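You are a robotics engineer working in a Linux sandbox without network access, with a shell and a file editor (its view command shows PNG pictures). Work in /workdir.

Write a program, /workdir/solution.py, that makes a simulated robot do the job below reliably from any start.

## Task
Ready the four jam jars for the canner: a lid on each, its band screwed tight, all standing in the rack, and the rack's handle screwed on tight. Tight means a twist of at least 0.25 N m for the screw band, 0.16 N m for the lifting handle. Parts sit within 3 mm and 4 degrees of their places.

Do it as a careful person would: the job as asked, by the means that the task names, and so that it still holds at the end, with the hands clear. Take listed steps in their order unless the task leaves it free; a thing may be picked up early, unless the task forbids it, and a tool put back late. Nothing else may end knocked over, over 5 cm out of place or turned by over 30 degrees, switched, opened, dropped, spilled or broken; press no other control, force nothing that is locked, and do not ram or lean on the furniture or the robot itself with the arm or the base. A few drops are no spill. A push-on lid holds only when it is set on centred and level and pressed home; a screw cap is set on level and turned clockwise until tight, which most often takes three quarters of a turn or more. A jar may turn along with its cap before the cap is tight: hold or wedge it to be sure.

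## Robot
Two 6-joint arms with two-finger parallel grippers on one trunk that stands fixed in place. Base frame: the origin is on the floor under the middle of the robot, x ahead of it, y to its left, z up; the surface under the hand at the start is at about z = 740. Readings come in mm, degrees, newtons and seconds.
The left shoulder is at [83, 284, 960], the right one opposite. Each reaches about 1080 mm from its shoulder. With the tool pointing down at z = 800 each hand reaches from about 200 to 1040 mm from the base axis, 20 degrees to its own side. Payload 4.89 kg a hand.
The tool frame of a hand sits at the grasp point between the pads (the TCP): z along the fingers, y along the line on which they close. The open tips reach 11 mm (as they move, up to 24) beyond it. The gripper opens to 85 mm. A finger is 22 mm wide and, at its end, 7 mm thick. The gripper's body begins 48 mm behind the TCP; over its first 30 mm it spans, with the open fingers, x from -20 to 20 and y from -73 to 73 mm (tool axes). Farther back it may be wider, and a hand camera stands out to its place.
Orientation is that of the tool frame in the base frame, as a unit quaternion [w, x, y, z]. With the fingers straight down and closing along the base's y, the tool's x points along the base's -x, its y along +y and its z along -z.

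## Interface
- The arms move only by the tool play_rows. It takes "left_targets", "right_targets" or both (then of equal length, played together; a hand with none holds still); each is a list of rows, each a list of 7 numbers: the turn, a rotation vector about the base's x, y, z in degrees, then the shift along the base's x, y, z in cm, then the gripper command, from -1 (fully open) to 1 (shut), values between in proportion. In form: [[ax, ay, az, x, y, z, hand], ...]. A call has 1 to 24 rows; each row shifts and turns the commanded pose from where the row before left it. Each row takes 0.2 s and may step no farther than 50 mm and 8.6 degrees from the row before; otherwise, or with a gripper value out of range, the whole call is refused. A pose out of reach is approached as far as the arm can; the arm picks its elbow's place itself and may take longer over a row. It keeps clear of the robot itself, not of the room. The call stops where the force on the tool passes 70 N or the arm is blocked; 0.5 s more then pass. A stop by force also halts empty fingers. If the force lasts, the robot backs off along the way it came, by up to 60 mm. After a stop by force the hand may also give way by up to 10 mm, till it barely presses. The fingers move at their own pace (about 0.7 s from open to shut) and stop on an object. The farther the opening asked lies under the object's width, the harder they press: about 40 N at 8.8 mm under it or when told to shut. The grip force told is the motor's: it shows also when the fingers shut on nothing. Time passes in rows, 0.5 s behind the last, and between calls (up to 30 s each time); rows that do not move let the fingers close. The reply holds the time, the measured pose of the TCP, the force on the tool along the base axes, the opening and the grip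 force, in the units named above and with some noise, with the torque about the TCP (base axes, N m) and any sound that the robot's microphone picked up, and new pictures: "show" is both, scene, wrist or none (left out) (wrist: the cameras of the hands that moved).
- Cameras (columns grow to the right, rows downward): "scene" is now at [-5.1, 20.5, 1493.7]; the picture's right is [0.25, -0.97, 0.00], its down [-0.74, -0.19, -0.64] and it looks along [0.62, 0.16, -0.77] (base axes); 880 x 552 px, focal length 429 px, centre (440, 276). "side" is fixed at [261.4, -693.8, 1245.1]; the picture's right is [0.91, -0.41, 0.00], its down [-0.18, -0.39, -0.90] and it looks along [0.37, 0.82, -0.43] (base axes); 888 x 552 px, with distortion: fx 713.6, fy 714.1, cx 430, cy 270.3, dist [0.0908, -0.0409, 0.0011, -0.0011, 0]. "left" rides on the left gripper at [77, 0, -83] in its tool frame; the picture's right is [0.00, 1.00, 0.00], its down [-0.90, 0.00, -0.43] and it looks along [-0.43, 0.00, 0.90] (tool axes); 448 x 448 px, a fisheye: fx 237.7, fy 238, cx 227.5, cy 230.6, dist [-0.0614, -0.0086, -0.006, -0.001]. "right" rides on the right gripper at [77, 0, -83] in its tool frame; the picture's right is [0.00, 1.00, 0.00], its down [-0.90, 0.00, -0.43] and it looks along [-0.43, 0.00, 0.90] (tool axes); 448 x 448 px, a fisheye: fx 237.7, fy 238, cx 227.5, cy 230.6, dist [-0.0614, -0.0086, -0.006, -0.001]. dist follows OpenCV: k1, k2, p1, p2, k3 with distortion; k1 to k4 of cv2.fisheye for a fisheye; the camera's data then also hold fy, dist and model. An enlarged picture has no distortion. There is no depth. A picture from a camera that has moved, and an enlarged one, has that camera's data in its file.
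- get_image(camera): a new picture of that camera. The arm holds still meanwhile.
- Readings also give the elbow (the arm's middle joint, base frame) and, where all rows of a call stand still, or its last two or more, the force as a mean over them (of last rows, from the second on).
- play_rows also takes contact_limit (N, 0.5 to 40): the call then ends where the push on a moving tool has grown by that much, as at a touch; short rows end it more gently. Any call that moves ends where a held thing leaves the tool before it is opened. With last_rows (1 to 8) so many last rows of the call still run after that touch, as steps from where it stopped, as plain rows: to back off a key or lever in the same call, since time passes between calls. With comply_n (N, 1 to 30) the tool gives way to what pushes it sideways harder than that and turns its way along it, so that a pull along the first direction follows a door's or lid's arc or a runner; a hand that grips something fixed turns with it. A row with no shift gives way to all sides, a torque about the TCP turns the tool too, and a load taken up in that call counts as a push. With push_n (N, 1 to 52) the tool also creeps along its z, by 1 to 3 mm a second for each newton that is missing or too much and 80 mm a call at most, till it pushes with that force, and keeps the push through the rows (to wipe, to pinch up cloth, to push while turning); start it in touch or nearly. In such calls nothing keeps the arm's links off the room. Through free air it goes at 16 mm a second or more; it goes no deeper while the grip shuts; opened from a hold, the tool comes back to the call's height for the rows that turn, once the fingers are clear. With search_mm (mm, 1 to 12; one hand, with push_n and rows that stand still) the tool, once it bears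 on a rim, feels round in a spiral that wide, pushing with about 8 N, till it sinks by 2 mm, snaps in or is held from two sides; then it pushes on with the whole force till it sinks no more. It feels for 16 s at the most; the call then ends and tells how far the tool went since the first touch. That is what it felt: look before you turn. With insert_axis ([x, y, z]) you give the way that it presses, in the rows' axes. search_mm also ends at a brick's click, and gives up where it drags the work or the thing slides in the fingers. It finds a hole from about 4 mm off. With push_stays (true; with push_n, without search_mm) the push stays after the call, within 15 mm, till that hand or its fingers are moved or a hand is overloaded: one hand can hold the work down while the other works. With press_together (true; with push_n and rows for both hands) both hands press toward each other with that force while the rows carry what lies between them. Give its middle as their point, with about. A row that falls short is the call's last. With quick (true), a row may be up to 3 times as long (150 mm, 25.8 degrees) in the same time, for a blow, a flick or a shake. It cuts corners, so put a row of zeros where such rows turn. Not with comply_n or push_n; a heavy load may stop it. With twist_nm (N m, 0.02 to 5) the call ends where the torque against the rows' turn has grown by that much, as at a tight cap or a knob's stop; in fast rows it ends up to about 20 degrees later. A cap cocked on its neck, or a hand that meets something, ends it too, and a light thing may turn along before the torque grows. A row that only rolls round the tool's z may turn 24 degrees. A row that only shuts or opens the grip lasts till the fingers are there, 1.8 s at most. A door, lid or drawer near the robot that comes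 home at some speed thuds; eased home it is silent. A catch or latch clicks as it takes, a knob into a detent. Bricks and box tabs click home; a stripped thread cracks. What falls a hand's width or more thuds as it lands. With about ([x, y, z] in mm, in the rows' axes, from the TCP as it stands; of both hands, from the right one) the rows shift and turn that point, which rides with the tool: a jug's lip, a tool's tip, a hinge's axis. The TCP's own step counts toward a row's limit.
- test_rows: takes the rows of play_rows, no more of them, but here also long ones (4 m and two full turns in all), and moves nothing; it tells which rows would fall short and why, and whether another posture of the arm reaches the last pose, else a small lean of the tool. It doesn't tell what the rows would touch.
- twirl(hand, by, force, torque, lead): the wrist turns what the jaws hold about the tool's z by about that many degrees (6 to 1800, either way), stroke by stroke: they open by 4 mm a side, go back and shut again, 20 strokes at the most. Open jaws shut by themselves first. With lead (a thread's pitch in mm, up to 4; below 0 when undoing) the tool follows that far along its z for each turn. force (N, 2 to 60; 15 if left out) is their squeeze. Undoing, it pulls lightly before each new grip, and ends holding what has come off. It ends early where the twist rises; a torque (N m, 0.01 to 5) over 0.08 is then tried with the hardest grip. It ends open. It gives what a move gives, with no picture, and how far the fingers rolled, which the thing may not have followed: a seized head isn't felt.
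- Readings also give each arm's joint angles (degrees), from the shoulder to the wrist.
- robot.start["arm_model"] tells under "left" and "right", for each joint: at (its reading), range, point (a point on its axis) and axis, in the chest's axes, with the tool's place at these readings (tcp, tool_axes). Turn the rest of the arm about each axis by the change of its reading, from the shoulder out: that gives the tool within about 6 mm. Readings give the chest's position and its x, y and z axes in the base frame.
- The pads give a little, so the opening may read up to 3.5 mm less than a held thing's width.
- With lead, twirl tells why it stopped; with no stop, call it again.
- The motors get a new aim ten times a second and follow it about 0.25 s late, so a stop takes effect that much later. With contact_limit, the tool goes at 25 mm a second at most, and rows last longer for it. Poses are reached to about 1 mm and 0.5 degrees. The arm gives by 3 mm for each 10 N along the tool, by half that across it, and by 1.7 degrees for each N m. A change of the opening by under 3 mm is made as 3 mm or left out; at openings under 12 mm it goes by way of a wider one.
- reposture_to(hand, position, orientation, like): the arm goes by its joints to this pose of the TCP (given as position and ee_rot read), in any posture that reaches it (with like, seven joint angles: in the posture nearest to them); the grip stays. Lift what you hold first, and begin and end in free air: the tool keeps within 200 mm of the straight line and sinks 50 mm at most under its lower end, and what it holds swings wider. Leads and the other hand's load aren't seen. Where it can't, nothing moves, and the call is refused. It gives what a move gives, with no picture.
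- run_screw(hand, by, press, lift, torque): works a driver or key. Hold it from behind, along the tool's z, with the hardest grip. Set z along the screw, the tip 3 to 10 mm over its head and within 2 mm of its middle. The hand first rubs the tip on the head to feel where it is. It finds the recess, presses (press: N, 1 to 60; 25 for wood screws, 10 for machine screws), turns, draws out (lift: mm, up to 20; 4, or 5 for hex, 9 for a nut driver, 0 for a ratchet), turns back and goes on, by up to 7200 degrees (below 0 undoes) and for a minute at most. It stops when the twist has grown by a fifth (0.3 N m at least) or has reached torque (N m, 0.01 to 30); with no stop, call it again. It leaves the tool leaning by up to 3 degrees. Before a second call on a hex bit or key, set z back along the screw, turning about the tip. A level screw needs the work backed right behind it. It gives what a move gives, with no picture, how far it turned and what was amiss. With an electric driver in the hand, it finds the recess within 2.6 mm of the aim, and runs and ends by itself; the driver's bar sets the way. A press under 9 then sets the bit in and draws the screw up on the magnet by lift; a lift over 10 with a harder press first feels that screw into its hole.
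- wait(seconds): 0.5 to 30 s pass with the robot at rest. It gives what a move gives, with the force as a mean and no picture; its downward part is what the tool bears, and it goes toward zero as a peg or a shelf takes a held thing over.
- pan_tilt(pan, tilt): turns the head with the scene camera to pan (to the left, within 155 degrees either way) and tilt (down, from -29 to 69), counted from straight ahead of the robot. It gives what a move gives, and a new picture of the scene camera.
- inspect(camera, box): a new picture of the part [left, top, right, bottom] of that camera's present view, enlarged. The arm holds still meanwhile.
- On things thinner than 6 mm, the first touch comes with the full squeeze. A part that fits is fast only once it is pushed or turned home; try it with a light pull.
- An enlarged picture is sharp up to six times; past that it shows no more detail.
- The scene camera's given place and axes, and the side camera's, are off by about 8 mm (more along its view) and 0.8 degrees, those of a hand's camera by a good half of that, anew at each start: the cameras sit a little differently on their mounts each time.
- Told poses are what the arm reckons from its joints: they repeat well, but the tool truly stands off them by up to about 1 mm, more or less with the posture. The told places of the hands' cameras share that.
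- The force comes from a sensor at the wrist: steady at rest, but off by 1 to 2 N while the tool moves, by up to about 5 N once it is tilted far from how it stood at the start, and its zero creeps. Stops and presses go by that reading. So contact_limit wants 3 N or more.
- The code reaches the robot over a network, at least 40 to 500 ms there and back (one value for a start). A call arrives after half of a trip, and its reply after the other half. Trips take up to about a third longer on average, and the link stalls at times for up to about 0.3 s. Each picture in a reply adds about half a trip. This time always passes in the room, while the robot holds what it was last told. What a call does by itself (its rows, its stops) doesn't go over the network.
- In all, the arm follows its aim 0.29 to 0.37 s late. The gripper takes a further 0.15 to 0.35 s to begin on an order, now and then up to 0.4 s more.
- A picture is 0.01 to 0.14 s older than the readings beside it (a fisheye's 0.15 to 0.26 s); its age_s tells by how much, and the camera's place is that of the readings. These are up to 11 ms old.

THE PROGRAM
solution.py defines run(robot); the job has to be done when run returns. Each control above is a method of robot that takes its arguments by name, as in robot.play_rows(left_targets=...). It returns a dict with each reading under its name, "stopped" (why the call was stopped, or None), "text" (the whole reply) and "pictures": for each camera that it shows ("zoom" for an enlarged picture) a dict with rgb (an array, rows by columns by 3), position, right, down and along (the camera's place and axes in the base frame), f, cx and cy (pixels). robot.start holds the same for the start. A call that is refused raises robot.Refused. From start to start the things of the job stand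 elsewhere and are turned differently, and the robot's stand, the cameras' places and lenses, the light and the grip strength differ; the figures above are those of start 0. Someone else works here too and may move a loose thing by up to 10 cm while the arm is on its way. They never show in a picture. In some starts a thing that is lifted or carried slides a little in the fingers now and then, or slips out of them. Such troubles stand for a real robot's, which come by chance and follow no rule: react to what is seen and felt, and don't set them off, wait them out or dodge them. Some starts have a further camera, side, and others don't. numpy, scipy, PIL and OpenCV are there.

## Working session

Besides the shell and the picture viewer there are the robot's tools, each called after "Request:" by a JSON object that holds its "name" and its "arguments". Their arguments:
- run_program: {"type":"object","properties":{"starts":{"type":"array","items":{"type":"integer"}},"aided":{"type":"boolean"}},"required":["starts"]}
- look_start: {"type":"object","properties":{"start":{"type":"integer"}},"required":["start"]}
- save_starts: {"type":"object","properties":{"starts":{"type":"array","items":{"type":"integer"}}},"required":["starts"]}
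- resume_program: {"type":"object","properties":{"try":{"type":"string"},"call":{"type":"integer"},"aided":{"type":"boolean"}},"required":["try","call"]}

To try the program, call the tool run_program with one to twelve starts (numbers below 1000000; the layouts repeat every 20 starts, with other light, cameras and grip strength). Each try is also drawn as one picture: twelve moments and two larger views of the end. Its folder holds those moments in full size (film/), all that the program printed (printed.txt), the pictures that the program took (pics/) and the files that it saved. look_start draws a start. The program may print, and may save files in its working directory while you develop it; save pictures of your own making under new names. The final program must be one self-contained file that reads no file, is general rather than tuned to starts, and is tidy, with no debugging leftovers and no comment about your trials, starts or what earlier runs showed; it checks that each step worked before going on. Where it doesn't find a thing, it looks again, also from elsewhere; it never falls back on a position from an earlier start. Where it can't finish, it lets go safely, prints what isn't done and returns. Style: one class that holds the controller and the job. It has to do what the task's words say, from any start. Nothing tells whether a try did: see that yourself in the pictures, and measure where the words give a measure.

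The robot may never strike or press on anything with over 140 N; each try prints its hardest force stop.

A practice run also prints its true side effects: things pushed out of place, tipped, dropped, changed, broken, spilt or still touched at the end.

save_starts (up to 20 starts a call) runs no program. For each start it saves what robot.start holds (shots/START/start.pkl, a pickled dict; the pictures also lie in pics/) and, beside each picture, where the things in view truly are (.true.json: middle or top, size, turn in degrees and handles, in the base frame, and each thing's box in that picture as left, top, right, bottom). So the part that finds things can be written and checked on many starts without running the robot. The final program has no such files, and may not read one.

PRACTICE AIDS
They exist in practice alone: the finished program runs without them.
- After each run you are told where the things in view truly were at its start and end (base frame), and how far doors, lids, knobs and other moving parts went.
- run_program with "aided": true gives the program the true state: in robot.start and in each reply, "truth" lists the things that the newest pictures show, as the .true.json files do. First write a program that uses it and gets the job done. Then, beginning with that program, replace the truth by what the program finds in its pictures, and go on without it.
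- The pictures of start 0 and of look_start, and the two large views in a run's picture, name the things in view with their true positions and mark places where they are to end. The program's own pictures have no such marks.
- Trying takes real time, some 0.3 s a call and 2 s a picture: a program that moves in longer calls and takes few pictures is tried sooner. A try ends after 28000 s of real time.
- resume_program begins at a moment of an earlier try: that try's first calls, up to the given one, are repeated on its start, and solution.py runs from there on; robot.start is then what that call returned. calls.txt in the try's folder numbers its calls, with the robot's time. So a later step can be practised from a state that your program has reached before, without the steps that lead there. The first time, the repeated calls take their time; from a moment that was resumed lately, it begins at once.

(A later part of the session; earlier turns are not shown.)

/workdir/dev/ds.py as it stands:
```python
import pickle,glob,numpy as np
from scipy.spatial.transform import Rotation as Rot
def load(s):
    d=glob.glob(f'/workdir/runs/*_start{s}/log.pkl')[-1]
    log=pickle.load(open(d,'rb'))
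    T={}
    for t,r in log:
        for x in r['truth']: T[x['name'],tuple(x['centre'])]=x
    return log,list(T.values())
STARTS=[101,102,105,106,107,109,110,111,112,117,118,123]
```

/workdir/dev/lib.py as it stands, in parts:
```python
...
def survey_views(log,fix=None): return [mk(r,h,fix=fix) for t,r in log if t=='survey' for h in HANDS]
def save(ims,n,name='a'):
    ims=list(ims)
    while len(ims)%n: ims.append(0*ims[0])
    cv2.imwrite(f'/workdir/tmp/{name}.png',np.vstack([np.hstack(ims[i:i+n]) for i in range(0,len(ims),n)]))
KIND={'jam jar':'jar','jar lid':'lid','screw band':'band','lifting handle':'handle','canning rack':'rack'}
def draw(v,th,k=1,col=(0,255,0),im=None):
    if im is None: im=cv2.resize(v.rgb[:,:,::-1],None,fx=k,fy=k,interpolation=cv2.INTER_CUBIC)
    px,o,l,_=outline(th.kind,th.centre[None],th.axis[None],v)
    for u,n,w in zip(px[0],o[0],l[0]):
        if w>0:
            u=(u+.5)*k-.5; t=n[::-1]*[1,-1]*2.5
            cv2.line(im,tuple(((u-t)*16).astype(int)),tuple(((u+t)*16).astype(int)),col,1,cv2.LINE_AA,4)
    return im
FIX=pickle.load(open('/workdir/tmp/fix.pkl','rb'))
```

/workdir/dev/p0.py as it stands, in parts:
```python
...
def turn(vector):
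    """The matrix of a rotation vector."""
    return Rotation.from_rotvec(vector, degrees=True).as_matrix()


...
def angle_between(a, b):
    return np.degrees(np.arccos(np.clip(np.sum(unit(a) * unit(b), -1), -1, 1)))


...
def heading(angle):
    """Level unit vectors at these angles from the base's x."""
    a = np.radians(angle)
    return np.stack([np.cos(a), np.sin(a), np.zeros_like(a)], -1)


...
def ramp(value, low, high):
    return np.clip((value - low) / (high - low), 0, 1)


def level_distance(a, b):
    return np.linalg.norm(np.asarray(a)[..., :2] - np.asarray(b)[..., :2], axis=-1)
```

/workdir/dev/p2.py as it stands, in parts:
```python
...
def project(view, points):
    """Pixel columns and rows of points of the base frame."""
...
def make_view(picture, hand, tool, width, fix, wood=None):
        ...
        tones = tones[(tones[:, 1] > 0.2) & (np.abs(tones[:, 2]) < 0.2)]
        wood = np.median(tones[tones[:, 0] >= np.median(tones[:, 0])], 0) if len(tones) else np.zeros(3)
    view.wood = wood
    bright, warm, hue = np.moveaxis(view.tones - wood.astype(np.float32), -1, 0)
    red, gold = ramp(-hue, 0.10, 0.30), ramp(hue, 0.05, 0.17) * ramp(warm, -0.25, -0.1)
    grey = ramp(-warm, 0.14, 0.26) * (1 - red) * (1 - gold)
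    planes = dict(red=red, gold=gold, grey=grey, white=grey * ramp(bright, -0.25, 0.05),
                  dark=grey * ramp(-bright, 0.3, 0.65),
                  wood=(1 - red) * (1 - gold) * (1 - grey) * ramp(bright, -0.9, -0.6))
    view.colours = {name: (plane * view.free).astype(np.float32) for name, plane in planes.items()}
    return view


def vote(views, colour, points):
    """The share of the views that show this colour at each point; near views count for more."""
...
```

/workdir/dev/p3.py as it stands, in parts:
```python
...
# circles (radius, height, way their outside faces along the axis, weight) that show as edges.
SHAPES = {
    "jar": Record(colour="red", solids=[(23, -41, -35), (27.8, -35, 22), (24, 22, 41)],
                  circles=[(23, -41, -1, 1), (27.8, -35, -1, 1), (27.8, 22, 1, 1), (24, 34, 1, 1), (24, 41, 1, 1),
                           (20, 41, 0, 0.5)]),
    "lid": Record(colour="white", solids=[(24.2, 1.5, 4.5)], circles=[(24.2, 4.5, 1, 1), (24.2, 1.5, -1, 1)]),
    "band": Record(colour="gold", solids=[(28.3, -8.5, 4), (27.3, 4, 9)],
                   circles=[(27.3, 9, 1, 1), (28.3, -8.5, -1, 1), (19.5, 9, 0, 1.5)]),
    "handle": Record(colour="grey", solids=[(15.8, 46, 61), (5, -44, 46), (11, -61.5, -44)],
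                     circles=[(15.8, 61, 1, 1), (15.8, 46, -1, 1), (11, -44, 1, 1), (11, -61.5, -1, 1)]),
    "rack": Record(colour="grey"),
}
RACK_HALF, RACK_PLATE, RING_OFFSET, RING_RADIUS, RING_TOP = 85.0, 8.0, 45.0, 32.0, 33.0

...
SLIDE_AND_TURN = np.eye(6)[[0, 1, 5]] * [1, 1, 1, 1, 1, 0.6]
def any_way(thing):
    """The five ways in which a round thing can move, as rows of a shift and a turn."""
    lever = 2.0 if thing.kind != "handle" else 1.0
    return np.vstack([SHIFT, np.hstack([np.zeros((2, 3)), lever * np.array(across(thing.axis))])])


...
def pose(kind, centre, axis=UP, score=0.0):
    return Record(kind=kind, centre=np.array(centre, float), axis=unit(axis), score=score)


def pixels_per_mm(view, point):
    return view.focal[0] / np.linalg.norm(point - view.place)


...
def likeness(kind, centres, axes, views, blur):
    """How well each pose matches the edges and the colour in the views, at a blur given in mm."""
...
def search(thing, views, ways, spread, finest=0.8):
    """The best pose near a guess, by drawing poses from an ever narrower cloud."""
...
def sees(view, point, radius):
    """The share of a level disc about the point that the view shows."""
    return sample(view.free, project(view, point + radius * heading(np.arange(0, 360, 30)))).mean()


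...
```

View /workdir/tmp/a.png

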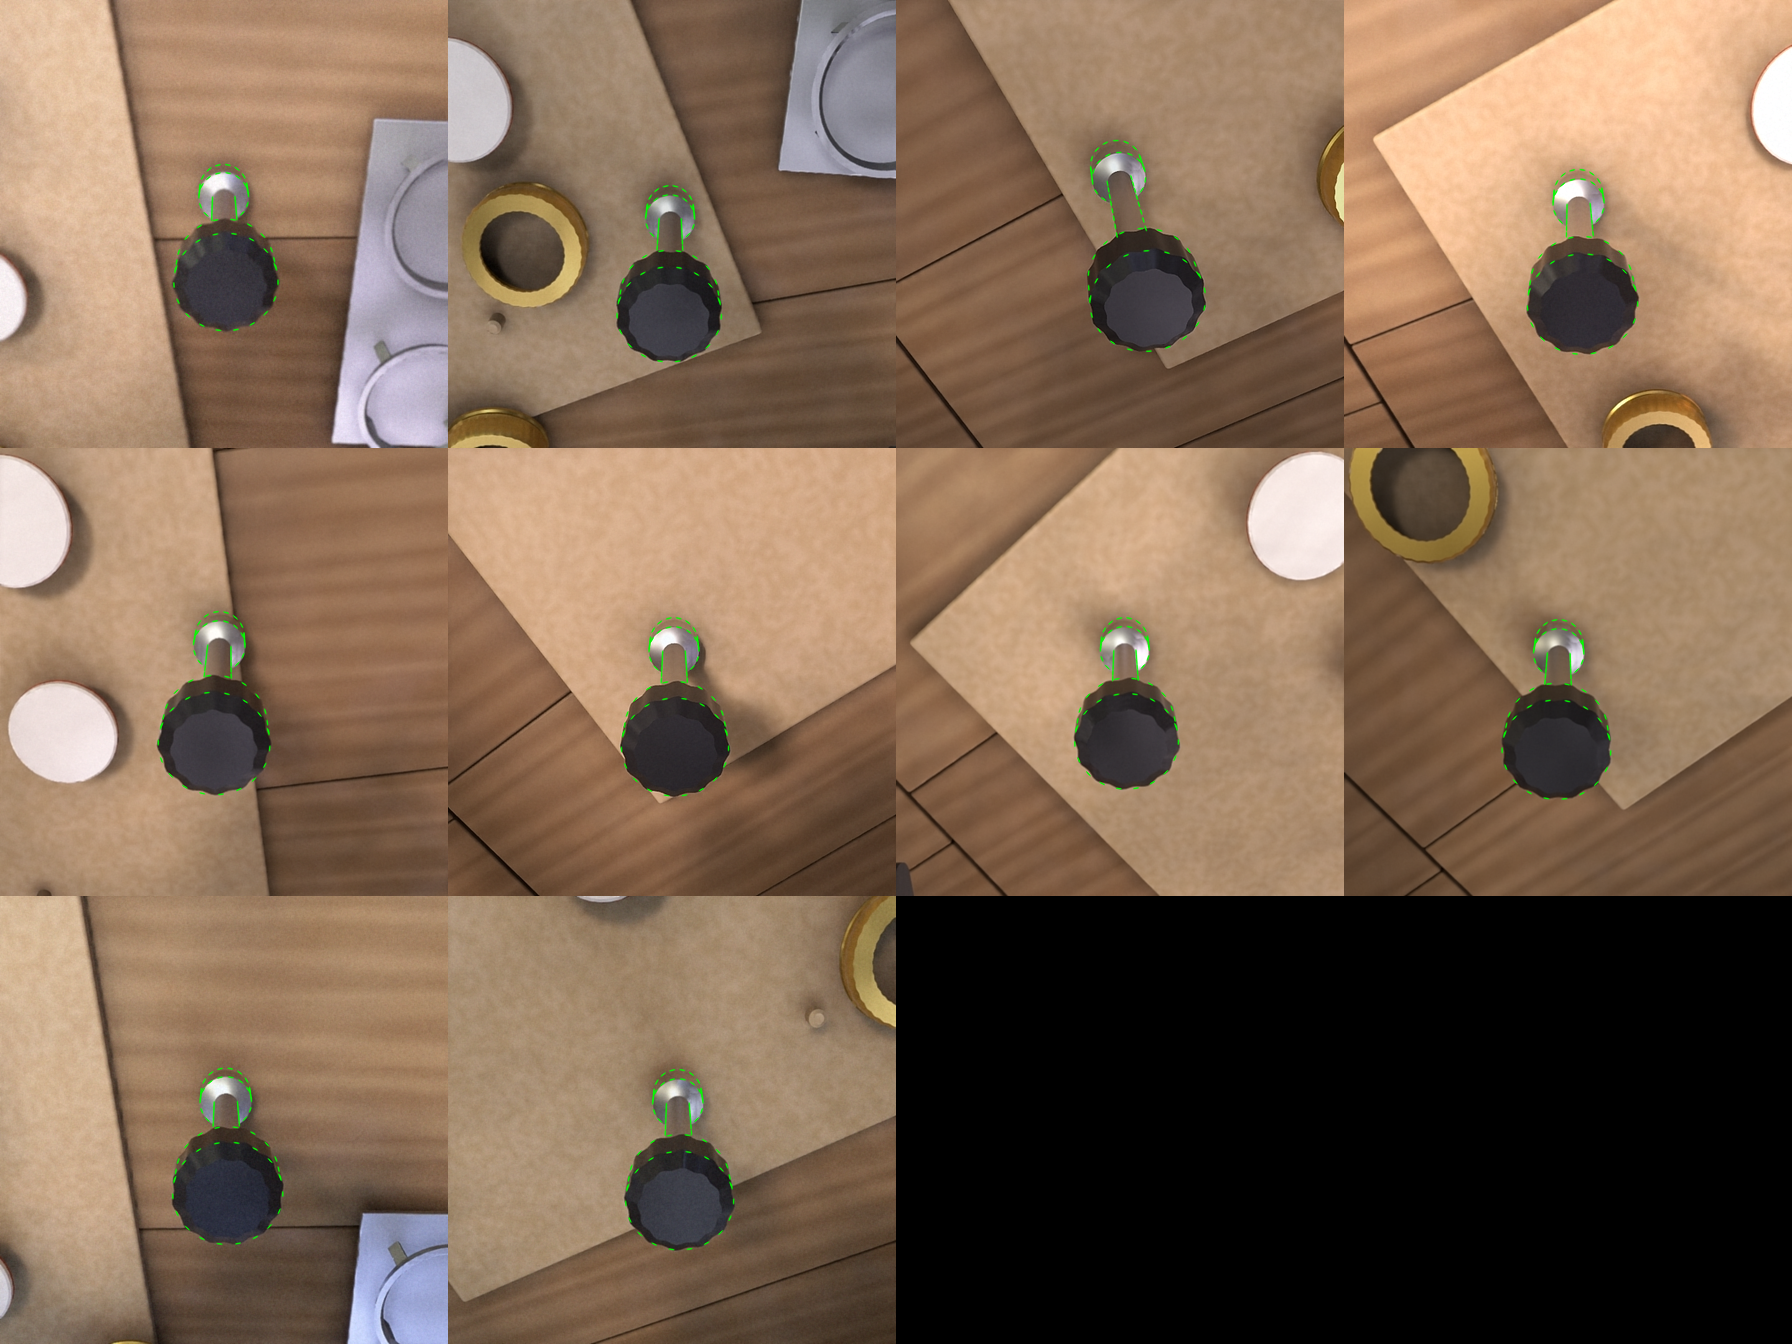

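```bash
cd /workdir && python - <<'E'
s=open('dev/p3.py').read()
i=s.index('SHAPES = {'); j=s.index('RACK_HALF')
s=s[:i]+'''SHAPES = {
    "jar": Record(colour="red", solids=[(23, -41, -34), (27.8, -34, 21), (24.2, 21, 41)],
                  circles=[(23, -41, -1, 1), (27.8, -34, -1, 1), (27.8, 21, 1, 1), (24.2, 33.5, 1, 1),
                           (24.2, 41, 1, 1), (20, 40, 0, 0.5)]),
    "lid": Record(colour="white", solids=[(24.3, 2, 4.3)], circles=[(24.3, 4.3, 1, 1), (24.3, 2, -1, 1)]),
    "band": Record(colour="gold", solids=[(28.5, -8.5, 4), (27.3, 4, 9)],
                   circles=[(27.3, 9, 1, 1), (28.6, -8.5, -1, 1), (19.4, 9, 0, 1.5)]),
    "handle": Record(colour="grey", solids=[(15.8, 44, 58.5), (5, -46, 44), (11, -61.5, -46)],
                     circles=[(15.8, 58.5, 1, 1), (15.8, 44, -1, 1), (11, -46, 1, 1), (11, -61.5, -1, 1)]),
    "rack": Record(colour="grey"),
}
'''+s[j:]
open('dev/p3.py','w').write(s)
E
cat > dev/c9.py <<'E'
exec(open('/workdir/dev/lib.py').read())
ims=[]
for s in STARTS:
    log,T=load(s); V=survey_views(log,FIX[s]); t0=time.time()
    for v in V:
        b,w,h=np.moveaxis(v.tones-v.wood.astype(np.float32),-1,0)
        v.colours['pale']=(ramp(-w+0.0*b,-.2,.1)*v.free).astype(np.float32)
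        v.colours['light']=(ramp(b,-1,.5)*v.free).astype(np.float32)
    xs=np.arange(1300,100,-4.);ys=np.arange(950,-650,-4.)
    def G(z): return np.stack([*np.meshgrid(xs,ys,indexing='ij'),np.full((len(xs),len(ys)),z)],-1)
    ims.append((np.dstack([vote(V,'pale',G(745.))]*3)*255).astype(np.uint8))
save(ims,4)
E
python dev/c9.py
```

```text
(no output)
```

View /workdir/tmp/a.png

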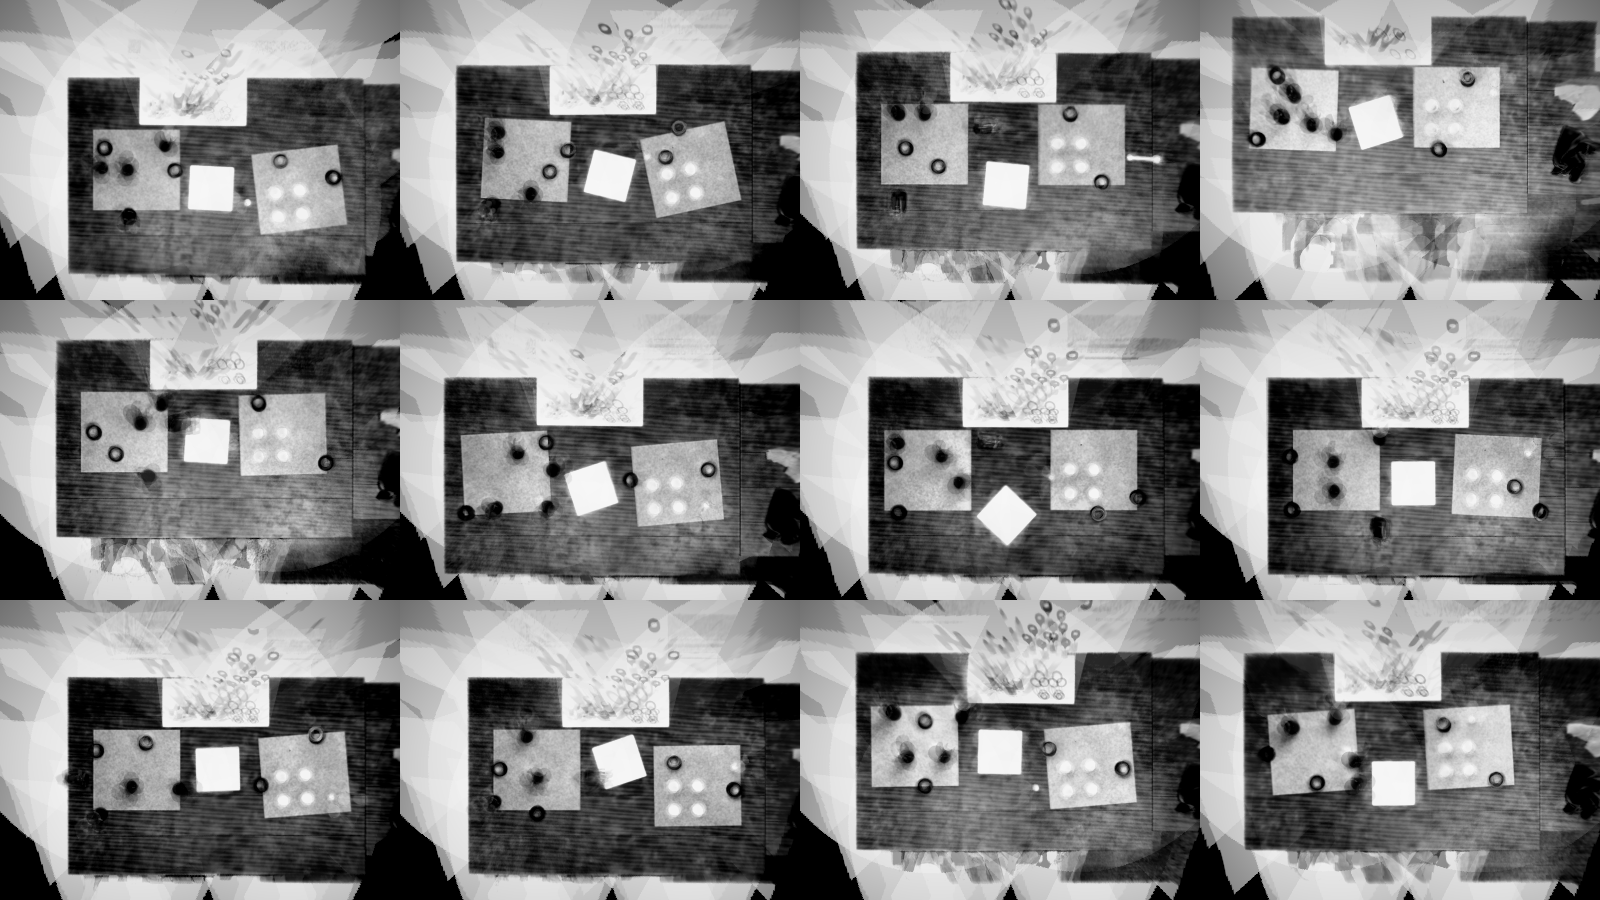

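```bash
cd /workdir && python - <<'E'
s=open('dev/p2.py').read()
s=s.replace('''                  wood=(1 - red) * (1 - gold) * (1 - grey) * ramp(bright, -0.9, -0.6))''','''                  wood=(1 - red) * (1 - gold) * (1 - grey) * ramp(bright, -1.3, -0.9),
                  pale=ramp(-warm, -0.2, 0.03))''')
open('dev/p2.py','w').write(s)
s=open('dev/p3.py').read()
s=s.replace('''(19.4, 9, 0, 1.5)])''','''(19.4, 9, 0, 1.5), (25.5, -8.5, 0, 1)])''')
open('dev/p3.py','w').write(s)
E
cat > dev/p4.py <<'E'

# ---------------------------------------------------------------- finding things

CELL = 4.0                          # side of a cell of the maps of the table
ROOM = (np.array([100.0, -750.0]), np.array([1400.0, 1000.0]))


def grid(low, high, z=TABLE):
    xs, ys = (np.arange(a, b, CELL) for a, b in zip(low, high))
    return np.stack([*np.meshgrid(xs, ys, indexing="ij"), np.full((len(xs), len(ys)), z)], -1)


def ring_mean(plane, inner, outer):
    """The mean of a map over a ring about each cell."""
    steps = np.arange(-int(outer / CELL), int(outer / CELL) + 1) * CELL
    radius = np.hypot(*np.meshgrid(steps, steps))
    kernel = ((radius >= inner) & (radius <= outer)).astype(np.float32)
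    return cv2.filter2D(plane.astype(np.float32), -1, kernel / kernel.sum(), borderType=cv2.BORDER_REPLICATE)


def peaks(score, least, spacing):
    """The cells at which the score is highest within the spacing, best first."""
    top = (score >= ndimage.maximum_filter(score, 2 * int(spacing / CELL) + 1)) & (score > least)
    return sorted(zip(*np.nonzero(top)), key=lambda cell: -score[cell])


def rectangles(plane, size, rim, yaws, least):
    """Rectangles that are brighter in a map than what lies round them: cell, yaw and score of each."""
    steps = np.arange(-1, 1.001, 1 / int(0.75 * max(size) / CELL + 5)) * int(0.75 * max(size) / CELL + 5) * CELL
    offsets = np.stack(np.meshgrid(steps, steps, indexing="ij"), -1)
    scores = []
    for yaw in yaws:
        depth = np.min(np.array(size) / 2 - np.abs(offsets @ turn(UP * yaw)[:2, :2]), -1)
        inside, outside = ((depth > 0) & (depth < rim)), ((depth < 0) & (depth > -16))
        kernel = inside / inside.sum() - outside / outside.sum()
        scores.append(cv2.filter2D(plane.astype(np.float32), -1, kernel, borderType=cv2.BORDER_REPLICATE))
    best, which = np.max(scores, 0), np.argmax(scores, 0)
    return [(cell, yaws[which[cell]], best[cell]) for cell in peaks(best, least, 0.7 * min(size))]


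def best_views(views, point, radius, count):
    """The nearest of the views that show most of what is round the point."""
    worth = [sees(view, point, radius) ** 2 * pixels_per_mm(view, point) for view in views]
    return [views[i] for i in np.argsort(worth)[::-1][:count] if worth[i] > 0.3 * max(worth)]


def lowest(kind, axis):
    """How far below its middle a round thing reaches with this axis."""
    solids = SHAPES[kind].solids + [(20, -5, 2)] * (kind == "lid")
    return max(radius * np.hypot(*axis[:2]) - height * axis[2] for radius, *ends in solids for height in ends)


def sightings(kind, views, low, high):
    """Places between two corners where the views' colours hint at a thing of this kind, best first."""
    def share(colour, height):
        return vote(views, colour, grid(low, high, TABLE + height))

    if kind == "rack":
        found = rectangles(share("grey", 8), (2 * RACK_HALF,) * 2, 60, np.arange(0, 90, 5), 0.35)
        return [pose(kind, grid(low, high)[cell], heading(yaw), score) for cell, yaw, score in found]
    if kind == "jar":
        red = share("red", 40)
        layers = {40: ring_mean(red, 0, 24) - 1.2 * ring_mean(red, 52, 64)}
    elif kind == "band":
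        gold = share("gold", 22)
        layers = {17: ring_mean(gold, 19, 29) - 0.3 * ring_mean(gold, 0, 10) - ring_mean(gold, 38, 48)}
    elif kind == "lid":
        layers = {height - 5: ring_mean(share("white", height), 0, 20) - ring_mean(share("grey", height), 30, 40)
                  for height in (14, 31)}
    else:
        darks = {height: share("dark", height) for height in (24, 110)}
        layers = {height: ring_mean(dark, 0, 12) - ring_mean(dark, 24, 34) for height, dark in darks.items()}
    found = [pose(kind, grid(low, high, TABLE + height)[cell], UP, score[cell])
             for height, score in layers.items() for cell in peaks(score, 0.17, 24)]
    return sorted(found, key=lambda thing: -thing.score)


def attitudes(hint):
    """The ways in which a thing that was sighted might stand, lean or lie."""
    kind = hint.kind
    tilts = {"jar": (0, 17, 35, 60, 90), "band": (0, 15, 180), "lid": (0,),
             "handle": (0,) if hint.centre[2] > TABLE + 60 else (75, 88, 100, 112)}[kind]
    guesses = []
    for tilt in tilts:
        count = int(1 + (36 if kind == "handle" else 18) * np.sin(np.radians(tilt)) + 4 * (0 < tilt < 180))
        for azimuth in np.arange(count) * 360 / count:
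            axis = np.sin(np.radians(tilt)) * heading(azimuth) + np.cos(np.radians(tilt)) * UP
            centre = hint.centre + axis * {"jar": 5, "handle": -51}.get(kind, 0)
            if kind in ("jar", "band"):
                centre[2] = TABLE + BOARD / 2 + lowest(kind, axis)
            guesses.append(pose(kind, centre, axis))
    return guesses


def recognise(hint, views):
    """The pose that best explains a sighting."""
    views = best_views(views, hint.centre, 90 if hint.kind == "rack" else 40, 5)
    if not views:
        return pose(hint.kind, hint.centre, hint.axis)
    if hint.kind == "rack":
        return search(hint, views, SLIDE_AND_TURN, 5)
    guesses = attitudes(hint)
    shifts = np.random.default_rng(0).normal(0, 5, (12, 3)) * [1, 1, 0.6]
    for guess in guesses:
        scores = likeness(guess.kind, guess.centre + shifts, guess.axis + 0 * shifts, views, 3.0)
        guess.centre, guess.score = guess.centre + shifts[np.argmax(scores)], scores.max()
    chosen = []
    for guess in sorted(guesses, key=lambda thing: -thing.score):
        if len(chosen) < 3 and all(angle_between(guess.axis, other.axis) > 30 for other in chosen):
            chosen.append(guess)
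    if guesses[0] not in chosen[:0]:
        chosen.append(guesses[0])
    return max((search(guess, views, any_way(guess), 5) for guess in chosen), key=lambda thing: thing.score)


def map_room(views):
    """Where the table is bare, and how high the boards, the walls and the standing card are."""
    cells = grid(*ROOM)
    wood = vote(views, "wood", cells)
    labels, _ = ndimage.label(ndimage.distance_transform_edt(ring_mean(wood, 0, 6) > 0.6) * CELL > 20)
    core = labels == 1 + np.argmax(np.bincount(labels.ravel())[1:])
    grown = np.pad(ndimage.distance_transform_edt(~core) * CELL < 150, 1)
    table = ndimage.distance_transform_edt(grown)[1:-1, 1:-1] * CELL > 130
    height = np.where(table, TABLE, 0.0)
    pale = vote(views, "pale", cells + BOARD * UP)
    pale = np.where(wood > 0.6, pale, np.median(pale[core]) + 0.15)
    bare = table & (wood > 0.6)
    for cell, yaw, _ in rectangles(pale, (320, 345), 16, np.arange(0, 180, 3), 0.1)[:2]:
        depth = np.min([160, 172.5] - np.abs((cells - cells[cell])[..., :2] @ turn(UP * yaw)[:2, :2]), -1)
        height[depth > 0] = TABLE + BOARD
        bare &= np.abs(depth) > 3
    # What is not table and has table before it, seen from the robot, is a wall or a leaning card.
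    rows, columns = np.nonzero(table)
    front = np.median([np.argmax(column) for column in table.T if column.any()])
    grey = vote(views, "grey", cells) > 0.4
    behind = ~table & (np.cumsum(table, 0) > 0)
    beside = ~table & ~table.any(0) & (grey.sum(0) > 25)
    back = np.percentile([len(column) - np.argmax(column[::-1]) for column in table.T if column.any()], 75)
    depth = np.cumsum(behind, 0) * CELL
    height = np.where(behind, TABLE + 1.5 * depth, height)
    height[behind & (np.arange(len(cells)) > back)[:, None] | beside] = 2000
    return Record(cells=cells, table=table, bare=bare, height=height, wood=wood)

E
cat > dev/c10.py <<'E'
exec(open('/workdir/dev/lib.py').read())
ims=[]
for s in STARTS:
    log,T=load(s); V=survey_views(log,FIX[s]); t0=time.time()
    room=map_room(V); t1=time.time()
    im=np.dstack([room.wood*120,room.bare*80+(room.height==749)*80,ramp(room.height,750,1100)*255]).astype(np.uint8)[::-1,::-1].copy()
    print(s,'%.1f'%(t1-t0))
    for name,k in KIND.items():
        o=[]
        for hnt in sightings(k,V,*ROOM)[:7]:
            c=tuple(((hnt.centre[:2]-ROOM[0])/CELL).astype(int))
            if not room.table[c]: continue
            d=min(level_distance(hnt.centre,t['centre']) for t in T if t['name']==name)
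            o.append('%.2f(%d)'%(hnt.score,d))
            cv2.circle(im,(im.shape[1]-1-c[1],im.shape[0]-1-c[0]),4,(255,255,255) if d<60 else (0,255,255),1)
        print('   ',k,*o)
    ims.append(im)
save(ims,4)
E
python dev/c10.py
```

```text
101 0.7
    jar 0.92(3) 0.91(2) 0.89(4) 0.88(2) 0.50(911)
    lid 0.96(1) 0.96(1) 0.96(1) 0.96(1) 0.92(5) 0.92(8) 0.90(8)
    band 0.90(2) 0.88(1) 0.79(1) 0.69(0)
    handle 0.78(2) 0.45(748) 0.45(866) 0.37(834)
    rack 0.78(2)
102 0.6
    jar 0.92(1) 0.91(3) 0.79(6) 0.74(8) 0.52(1017)
    lid 0.96(4) 0.96(2) 0.96(4) 0.96(2) 0.92(1) 0.91(3) 0.89(4)
    band 0.86(2) 0.82(2) 0.74(2) 0.56(2)
    handle 0.55(7) 0.45(533) 0.42(802)
    rack 0.80(2)
105 0.7
    jar 0.91(13) 0.86(4) 0.83(2) 0.81(4) 0.54(781)
    lid 0.97(1) 0.96(1) 0.96(2) 0.96(2) 0.86(1) 0.84(2) 0.84(3)
    band 0.87(2) 0.87(4) 0.84(3) 0.83(2)
    handle 0.74(47) 0.46(602) 0.46(270) 0.41(1140) 0.41(672) 0.40(634)
    rack 0.80(3)
106 0.6
    jar 0.85(5) 0.84(5) 0.82(4) 0.80(3) 0.53(888) 0.43(958)
    lid 0.95(2) 0.94(2) 0.94(1) 0.93(1) 0.80(9) 0.77(7) 0.73(10)
    band 0.82(2) 0.81(3) 0.64(2) 0.63(2)
    handle 0.64(8) 0.49(295) 0.46(727) 0.45(350) 0.45(955) 0.44(719) 0.43(377)
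    rack 0.69(1)
107 0.6
    jar 0.89(4) 0.85(6) 0.82(6) 0.80(2) 0.55(796)
    lid 0.96(1) 0.96(3) 0.95(2) 0.94(1) 0.85(5) 0.83(7) 0.80(9)
    band 0.88(3) 0.87(2) 0.86(1) 0.73(4)
    handle 0.47(711) 0.46(49) 0.45(690) 0.43(706) 0.39(683)
    rack 0.70(3)
109 0.7
    jar 0.93(6) 0.92(3) 0.90(3) 0.90(8) 0.55(855)
    lid 0.97(0) 0.96(2) 0.96(2) 0.96(2) 0.90(6) 0.87(4) 0.87(8)
    band 0.84(2) 0.84(2) 0.73(1) 0.72(4)
    handle 0.48(951) 0.47(407) 0.46(6) 0.44(1155) 0.41(1046) 0.40(1042)
    rack 0.80(1)
110 0.7
    jar 0.90(2) 0.88(5) 0.88(7) 0.87(5) 0.47(814)
    lid 0.97(3) 0.97(3) 0.97(1) 0.95(2) 0.91(4) 0.90(6) 0.90(2)
    band 0.86(1) 0.85(2) 0.77(3) 0.69(3) 0.20(255)
    handle 0.57(6) 0.43(804) 0.38(784)
    rack 0.82(1)
111 0.7
    jar 0.92(4) 0.91(1) 0.86(5) 0.85(11) 0.51(856)
    lid 0.97(0) 0.96(2) 0.96(2) 0.96(2) 0.89(4) 0.89(6) 0.89(6)
    band 0.84(1) 0.81(1) 0.75(2) 0.74(1)
    handle 0.55(10) 0.43(1115) 0.40(454) 0.37(722) 0.36(1044)
    rack 0.83(2)
112 0.7
    jar 0.92(1) 0.91(9) 0.88(3) 0.87(9) 0.51(869)
    lid 0.96(3) 0.96(3) 0.96(4) 0.96(2) 0.91(4) 0.90(6) 0.90(6)
    band 0.88(2) 0.82(3) 0.68(2) 0.57(1)
    handle 0.67(8)
    rack 0.82(0)
117 0.7
    jar 0.93(2) 0.90(6) 0.89(2) 0.86(4) 0.51(791)
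    lid 0.97(2) 0.97(3) 0.96(3) 0.96(3) 0.91(7) 0.91(3) 0.90(3)
    band 0.92(3) 0.90(1) 0.83(1) 0.78(2)
    handle 0.63(8)
    rack 0.75(2)
118 0.7
    jar 0.92(3) 0.88(2) 0.87(3) 0.87(2) 0.51(869)
    lid 0.96(4) 0.95(3) 0.95(2) 0.94(1) 0.91(2) 0.86(1) 0.83(2)
    band 0.90(1) 0.87(2) 0.83(1) 0.75(0)
    handle 0.73(2) 0.43(518) 0.41(813) 0.41(273) 0.40(611)
    rack 0.75(2)
123 0.7
    jar 0.88(1) 0.87(7) 0.83(2) 0.81(8) 0.56(865)
    lid 0.96(2) 0.95(2) 0.95(3) 0.95(3) 0.84(5) 0.82(5) 0.81(6)
    band 0.92(0) 0.79(0) 0.71(1) 0.70(4)
    handle 0.63(5) 0.50(526) 0.46(434) 0.39(498) 0.36(860)
    rack 0.82(0)
```

View /workdir/tmp/a.png

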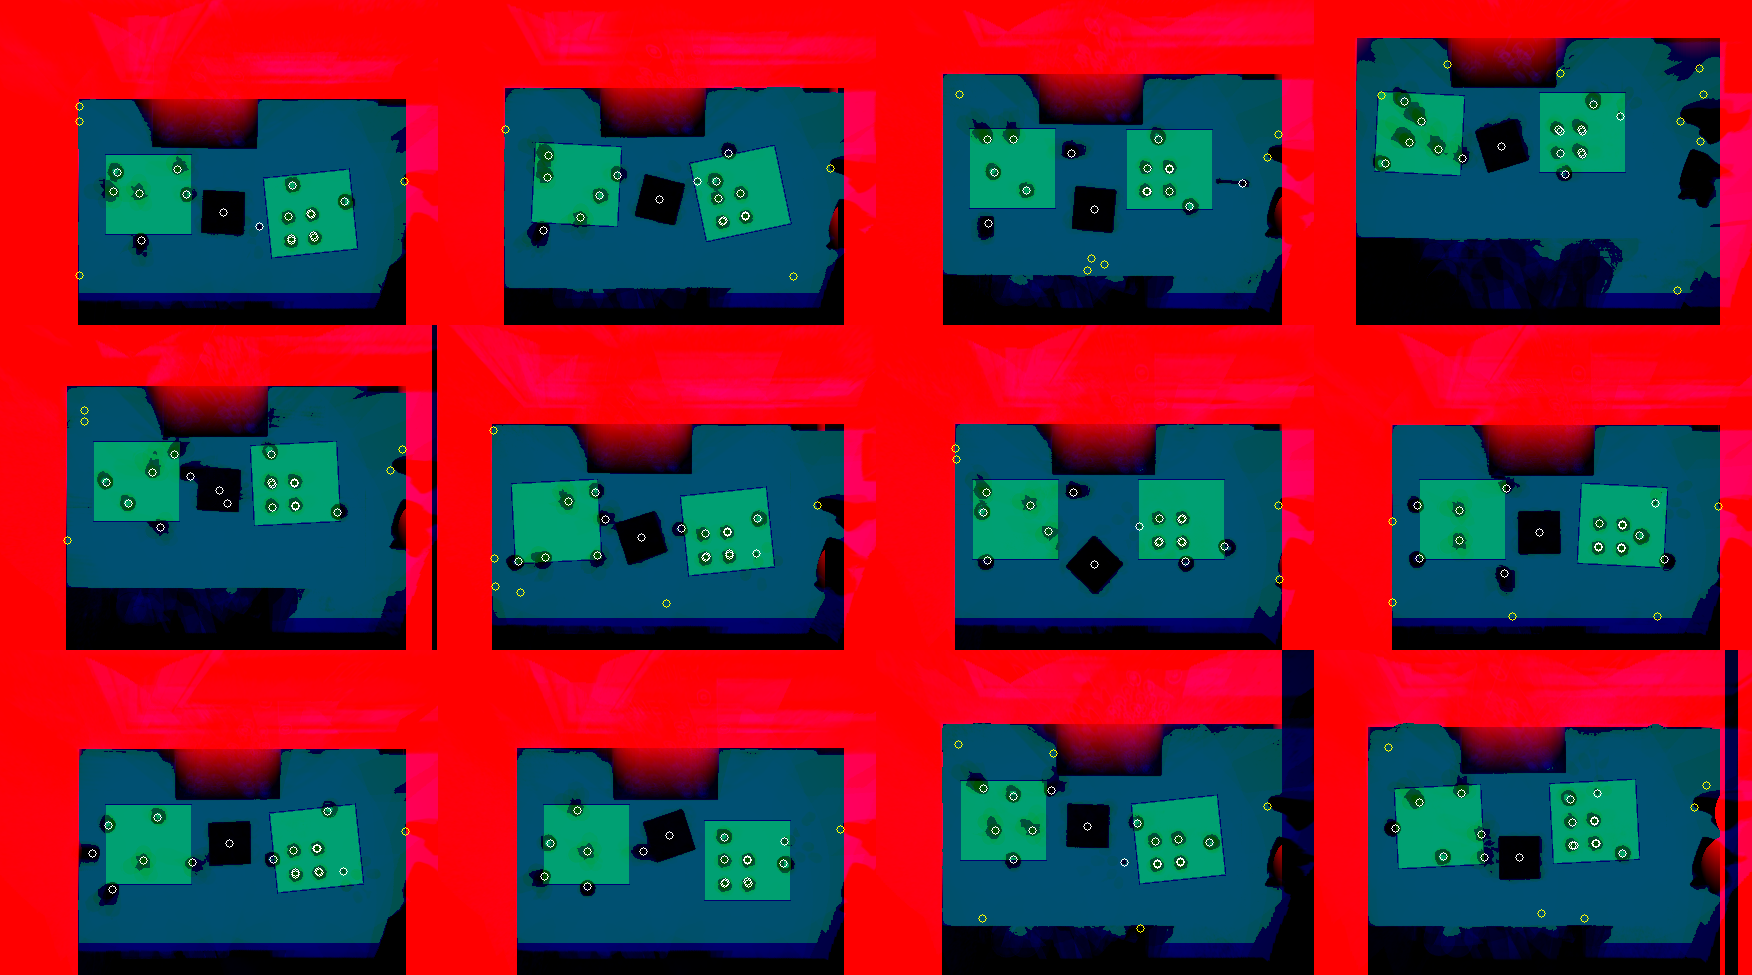

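```bash
cd /workdir && python - <<'E'
s=open('dev/p4.py').read()
s=s.replace('''    grown = np.pad(ndimage.distance_transform_edt(~core) * CELL < 150, 1)
    table = ndimage.distance_transform_edt(grown)[1:-1, 1:-1] * CELL > 130
''','''    grown = ndimage.distance_transform_edt(~np.pad(core, 40)) * CELL < 150
    table = ndimage.distance_transform_edt(grown)[40:-40, 40:-40] * CELL > 130
''').replace('''    rows, columns = np.nonzero(table)
    front = np.median([np.argmax(column) for column in table.T if column.any()])
''','')
open('dev/p4.py','w').write(s)
E
cat > dev/c11.py <<'E'
exec(open('/workdir/dev/lib.py').read())
ims=[]; RES={}
def tilt(th): return angle_between(th.axis,UP)
def crop(v,th):
    im=draw(v,th,3); u=(project(v,th.centre)*3).astype(int); im=np.pad(im,((150,150),(150,150),(0,0)))
    u=np.clip(u,0,1343); return im[u[1]:u[1]+300,u[0]:u[0]+300]
for s in STARTS:
    log,T=load(s); V=survey_views(log,FIX[s]); room=map_room(V); print(s); RES[s]=[]
    for name,k in KIND.items():
        o=[]; t0=time.time()
        H=[h for h in sightings(k,V,*ROOM) if room.table[tuple(((h.centre[:2]-ROOM[0])/CELL).astype(int))]]
        for hnt in H[:{'lid':4,'rack':1,'handle':4}.get(k,5)]:
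            th=recognise(hnt,V)
            t=min((t for t in T if t['name']==name),key=lambda t:level_distance(th.centre,t['centre']))
            d=th.centre-t['centre']
            if level_distance(d,0*d)>60: o.append('FALSE %.2f'%th.score); continue
            RES[s].append(th)
            if k=='rack': o.append('%.2f %s yaw %.1f'%(th.score,d[:2].round(1),(np.degrees(np.arctan2(th.axis[1],th.axis[0]))-t['yaw']+45)%90-45)); continue
            bad=np.linalg.norm(d)>4 or abs(tilt(th)-t['tilt'])>5
            o.append('%.2f [%.0f %.0f %.0f] %d/%d%s|'%(th.score,*d,tilt(th),t['tilt'],' BAD'*int(bad)))
            if t['tilt']>25 or bad: ims.append(crop(best_views(V,th.centre,40,1)[0],th))
        print('   %.0fs'%(time.time()-t0),k,*o)
pickle.dump(RES,open('/workdir/tmp/res.pkl','wb'))
save(ims[:24],6)
E
python dev/c11.py
```

```text
101
   5s jar 1.36 [-2 1 -7] 7/13 BAD| 1.42 [1 1 -7] 0/0 BAD| 1.41 [-1 3 -7] 6/0 BAD| 1.34 [2 -1 -8] 3/0 BAD| FALSE 0.79
   1s lid 1.47 [-0 -0 -0] 3/0| 1.48 [-0 -2 -1] 6/0 BAD| 1.45 [-1 -0 0] 6/0 BAD| 1.47 [-1 -1 -0] 3/0|
   3s band 1.59 [-1 -0 2] 2/0| 1.71 [0 1 1] 0/0| 1.53 [0 0 1] 5/0 BAD| 1.61 [-0 -1 0] 1/0|
   3s handle 0.97 [-0 0 -2] 0/0| FALSE 0.53 FALSE 0.62 FALSE 0.23
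   0s rack 1.68 [-1.  -0.4] yaw 0.1
102
   6s jar 1.42 [-2 -4 -6] 8/0 BAD| 1.27 [1 -0 -1] 33/33| 1.46 [-0 2 -6] 3/0 BAD| 1.37 [1 1 -4] 3/0| FALSE 0.69
   1s lid 1.55 [3 0 -0] 1/0| 1.55 [2 0 -0] 0/0| 1.54 [3 -0 -0] 4/0| 1.54 [2 0 -1] 0/0|
   2s band 1.68 [-1 -0 2] 2/0| 1.78 [-0 -0 1] 2/0| 1.55 [3 0 0] 5/0 BAD| 1.24 [1 0 1] 7/14 BAD|
   3s handle 1.05 [3 1 -2] 0/0| FALSE 0.11 FALSE 0.51 FALSE 0.48
   0s rack 1.81 [0.9 0.7] yaw 0.6
105
   6s jar 1.26 [3 -1 -1] 89/90| 1.27 [1 0 2] 89/90| 1.51 [4 0 -6] 4/0 BAD| 1.37 [4 -0 -5] 4/0 BAD| FALSE 0.77
   1s lid 1.54 [-0 1 0] 5/0 BAD| 1.52 [-0 1 0] 3/0| 1.52 [-0 1 0] 3/0| 1.53 [0 1 0] 4/0|
   2s band 1.66 [-1 1 2] 1/0| 1.81 [3 -1 -0] 2/0| 1.76 [2 -1 1] 0/0| 1.63 [-0 1 1] 0/0|
   2s handle 1.26 [-1 3 1] 87/87| FALSE 0.11 FALSE 0.12 FALSE 0.13
   0s rack 1.58 [ 0.7 -1.4] yaw -0.4
106
   5s jar 1.44 [1 -1 -5] 2/0 BAD| 1.42 [3 2 -6] 6/0 BAD| 1.37 [2 -1 -7] 3/0 BAD| 1.30 [3 1 -7] 4/0 BAD| FALSE 0.92
   1s lid 1.51 [-1 1 0] 5/0 BAD| 1.48 [-0 -0 1] 4/0| 1.52 [-0 1 -1] 5/0 BAD| 1.48 [-0 1 -0] 7/0 BAD|
   2s band 1.61 [0 1 -1] 2/0| 1.69 [-1 1 -0] 16/15| 1.33 [-0 1 -1] 1/0| 0.93 [0 -1 1] 8/0 BAD|
   1s handle 1.03 [2 0 -6] 0/0 BAD| FALSE 0.34 FALSE 0.24 FALSE 0.20
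   0s rack 1.87 [ 0.6 -1.1] yaw 0.5
107
   5s jar 1.29 [0 2 1] 54/55| 1.49 [1 -1 -5] 1/0 BAD| 1.26 [1 -1 -2] 2/0| 1.35 [1 -1 -6] 13/14 BAD| FALSE 0.58
   1s lid 1.48 [2 -1 1] 2/0| 1.50 [2 -1 0] 3/0| 1.50 [1 -1 1] 4/0| 1.41 [1 -1 1] 5/0 BAD|
   2s band 1.60 [1 -1 0] 5/0 BAD| 1.78 [0 -0 -0] 4/0| 1.79 [1 -0 -1] 2/0| 1.67 [3 -2 -3] 1/0 BAD|
   3s handle FALSE 0.20 0.67 [2 -3 -0] 110/109| FALSE 0.14 FALSE 0.42
   0s rack 1.52 [ 1.7 -0.7] yaw 0.6
109
   5s jar 1.36 [0 -1 -6] 12/15 BAD| 1.49 [-0 -0 -8] 2/0 BAD| 1.35 [-2 -1 -6] 3/0 BAD| 1.39 [-1 1 -6] 2/0 BAD| FALSE 0.58
   1s lid 1.55 [-2 1 0] 1/0| 1.54 [-2 1 -0] 3/0| 1.53 [-2 -0 -1] 3/0| 1.52 [-2 0 0] 3/0|
   2s band 1.72 [-0 -1 -1] 0/0| 1.80 [-2 1 1] 3/0| 1.54 [-2 0 -1] 16/14| 1.16 [0 -0 -1] 14/14|
   2s handle FALSE 0.08 FALSE 0.08 1.05 [-2 -1 -3] 0/0| FALSE 0.48
   0s rack 1.68 [-0.5 -1.4] yaw 0.5
110
   5s jar 1.45 [1 0 -4] 4/0| 1.33 [1 -3 -6] 3/0 BAD| 1.35 [0 -0 1] 89/90| 1.39 [-0 -5 -6] 8/0 BAD| FALSE 0.69
   1s lid 1.55 [-0 2 0] 1/0| 1.51 [-1 1 -0] 3/0| 1.51 [-0 2 -0] 2/0| 1.53 [-0 2 -0] 1/0|
   2s band 1.78 [1 -1 0] 0/0| 1.54 [-1 2 0] 3/0| 1.52 [1 -0 -1] 17/16| 1.27 [1 2 -1] 20/14 BAD| FALSE 0.41
   4s handle 0.94 [-0 2 -3] 0/0| FALSE 0.47 FALSE 0.44 FALSE 0.48
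   0s rack 1.43 [-1.2 -2. ] yaw -0.2
111
   5s jar 1.42 [-1 2 -6] 1/0 BAD| 1.43 [0 1 -6] 1/0 BAD| 1.39 [0 0 -5] 2/0 BAD| 1.29 [-0 -0 -1] 91/90| FALSE 0.68
   1s lid 1.56 [-2 -0 -0] 1/0| 1.54 [-2 -0 -0] 1/0| 1.50 [-2 -0 -0] 3/0| 1.48 [-2 -1 -0] 2/0|
   2s band 1.51 [-1 2 1] 18/15| 1.51 [-1 2 -2] 12/11| 1.46 [-1 -1 0] 17/17| 1.63 [-1 -0 -0] 4/0|
   2s handle 1.01 [-1 -0 -2] 0/0| FALSE 0.51 FALSE 0.07 FALSE 0.05
   0s rack 1.72 [-1.4  0.5] yaw -0.8
112
   5s jar 1.47 [-1 2 -6] 3/0 BAD| 1.35 [-2 -2 -7] 2/0 BAD| 1.35 [-1 1 -4] 11/14| 1.26 [-0 -0 0] 90/90| FALSE 0.74
   1s lid 1.55 [3 -1 -0] 1/0| 1.55 [2 -2 0] 2/0| 1.53 [1 -1 -1] 3/0| 1.53 [2 -2 -0] 3/0|
   2s band 1.71 [-0 0 1] 1/0| 1.62 [3 -2 -2] 20/18| 1.51 [-0 -0 1] 2/0| 1.37 [1 -2 -1] 21/0 BAD|
   1s handle 1.01 [1 -2 -2] 0/0| FALSE 0.23 FALSE 0.05 FALSE 0.58
   0s rack 1.75 [ 0.6 -1.1] yaw -0.3
117
   6s jar 1.16 [-0 0 0] 60/64| 1.37 [-1 2 -6] 3/0 BAD| 1.37 [1 1 -7] 2/0 BAD| 1.43 [2 0 -5] 3/0 BAD| FALSE 0.67
   1s lid 1.54 [-0 -2 -0] 4/0| 1.55 [1 -1 -0] 2/0| 1.54 [0 -2 -0] 2/0| 1.56 [-0 -2 -1] 2/0|
   2s band 1.61 [-0 -2 -0] 4/0| 1.73 [-0 0 0] 1/0| 1.45 [-1 -1 -1] 17/14| 1.51 [1 -1 -0] 2/0|
   1s handle 0.98 [-0 -2 -4] 0/0 BAD| FALSE 0.24 FALSE 0.33 FALSE 0.09
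   0s rack 1.71 [-0.3 -0.3] yaw 0.2
118
   5s jar 1.53 [-1 1 -7] 2/0 BAD| 1.39 [-1 -3 -7] 6/0 BAD| 1.30 [-1 -1 -4] 11/14 BAD| 1.51 [2 0 -5] 4/0 BAD| FALSE 0.75
   1s lid 1.48 [1 -1 -1] 4/0| 1.45 [1 -1 -0] 2/0| 1.51 [2 -0 0] 3/0| 1.50 [1 -0 0] 3/0|
   2s band 1.66 [-1 -1 1] 1/0| 1.64 [1 0 1] 5/0 BAD| 1.74 [-0 -0 -0] 2/0| 1.62 [1 -0 -0] 1/0|
   2s handle 0.96 [1 0 -3] 0/0| FALSE 0.22 FALSE 0.11 FALSE 0.31
   0s rack 1.68 [-0.1 -0.3] yaw 0.4
123
   6s jar 1.36 [2 2 -8] 7/0 BAD| 1.27 [-0 -3 -6] 0/0 BAD| 1.36 [2 -2 -5] 1/0 BAD| 1.26 [0 -3 -6] 1/0 BAD| FALSE 0.72
   1s lid 1.49 [1 1 1] 3/0| 1.51 [1 1 -0] 3/0| 1.47 [2 1 0] 7/0 BAD| 1.46 [1 1 0] 5/0 BAD|
   2s band 1.67 [-1 -1 -0] 4/0| 1.63 [1 1 0] 5/0 BAD| 1.59 [1 1 -1] 6/0 BAD| 1.11 [-1 1 -1] 15/15|
   1s handle 1.02 [1 1 -2] 0/0| FALSE 0.09 FALSE 0.14 FALSE 0.25
   0s rack 1.55 [ 0.6 -1.7] yaw 0.4
```

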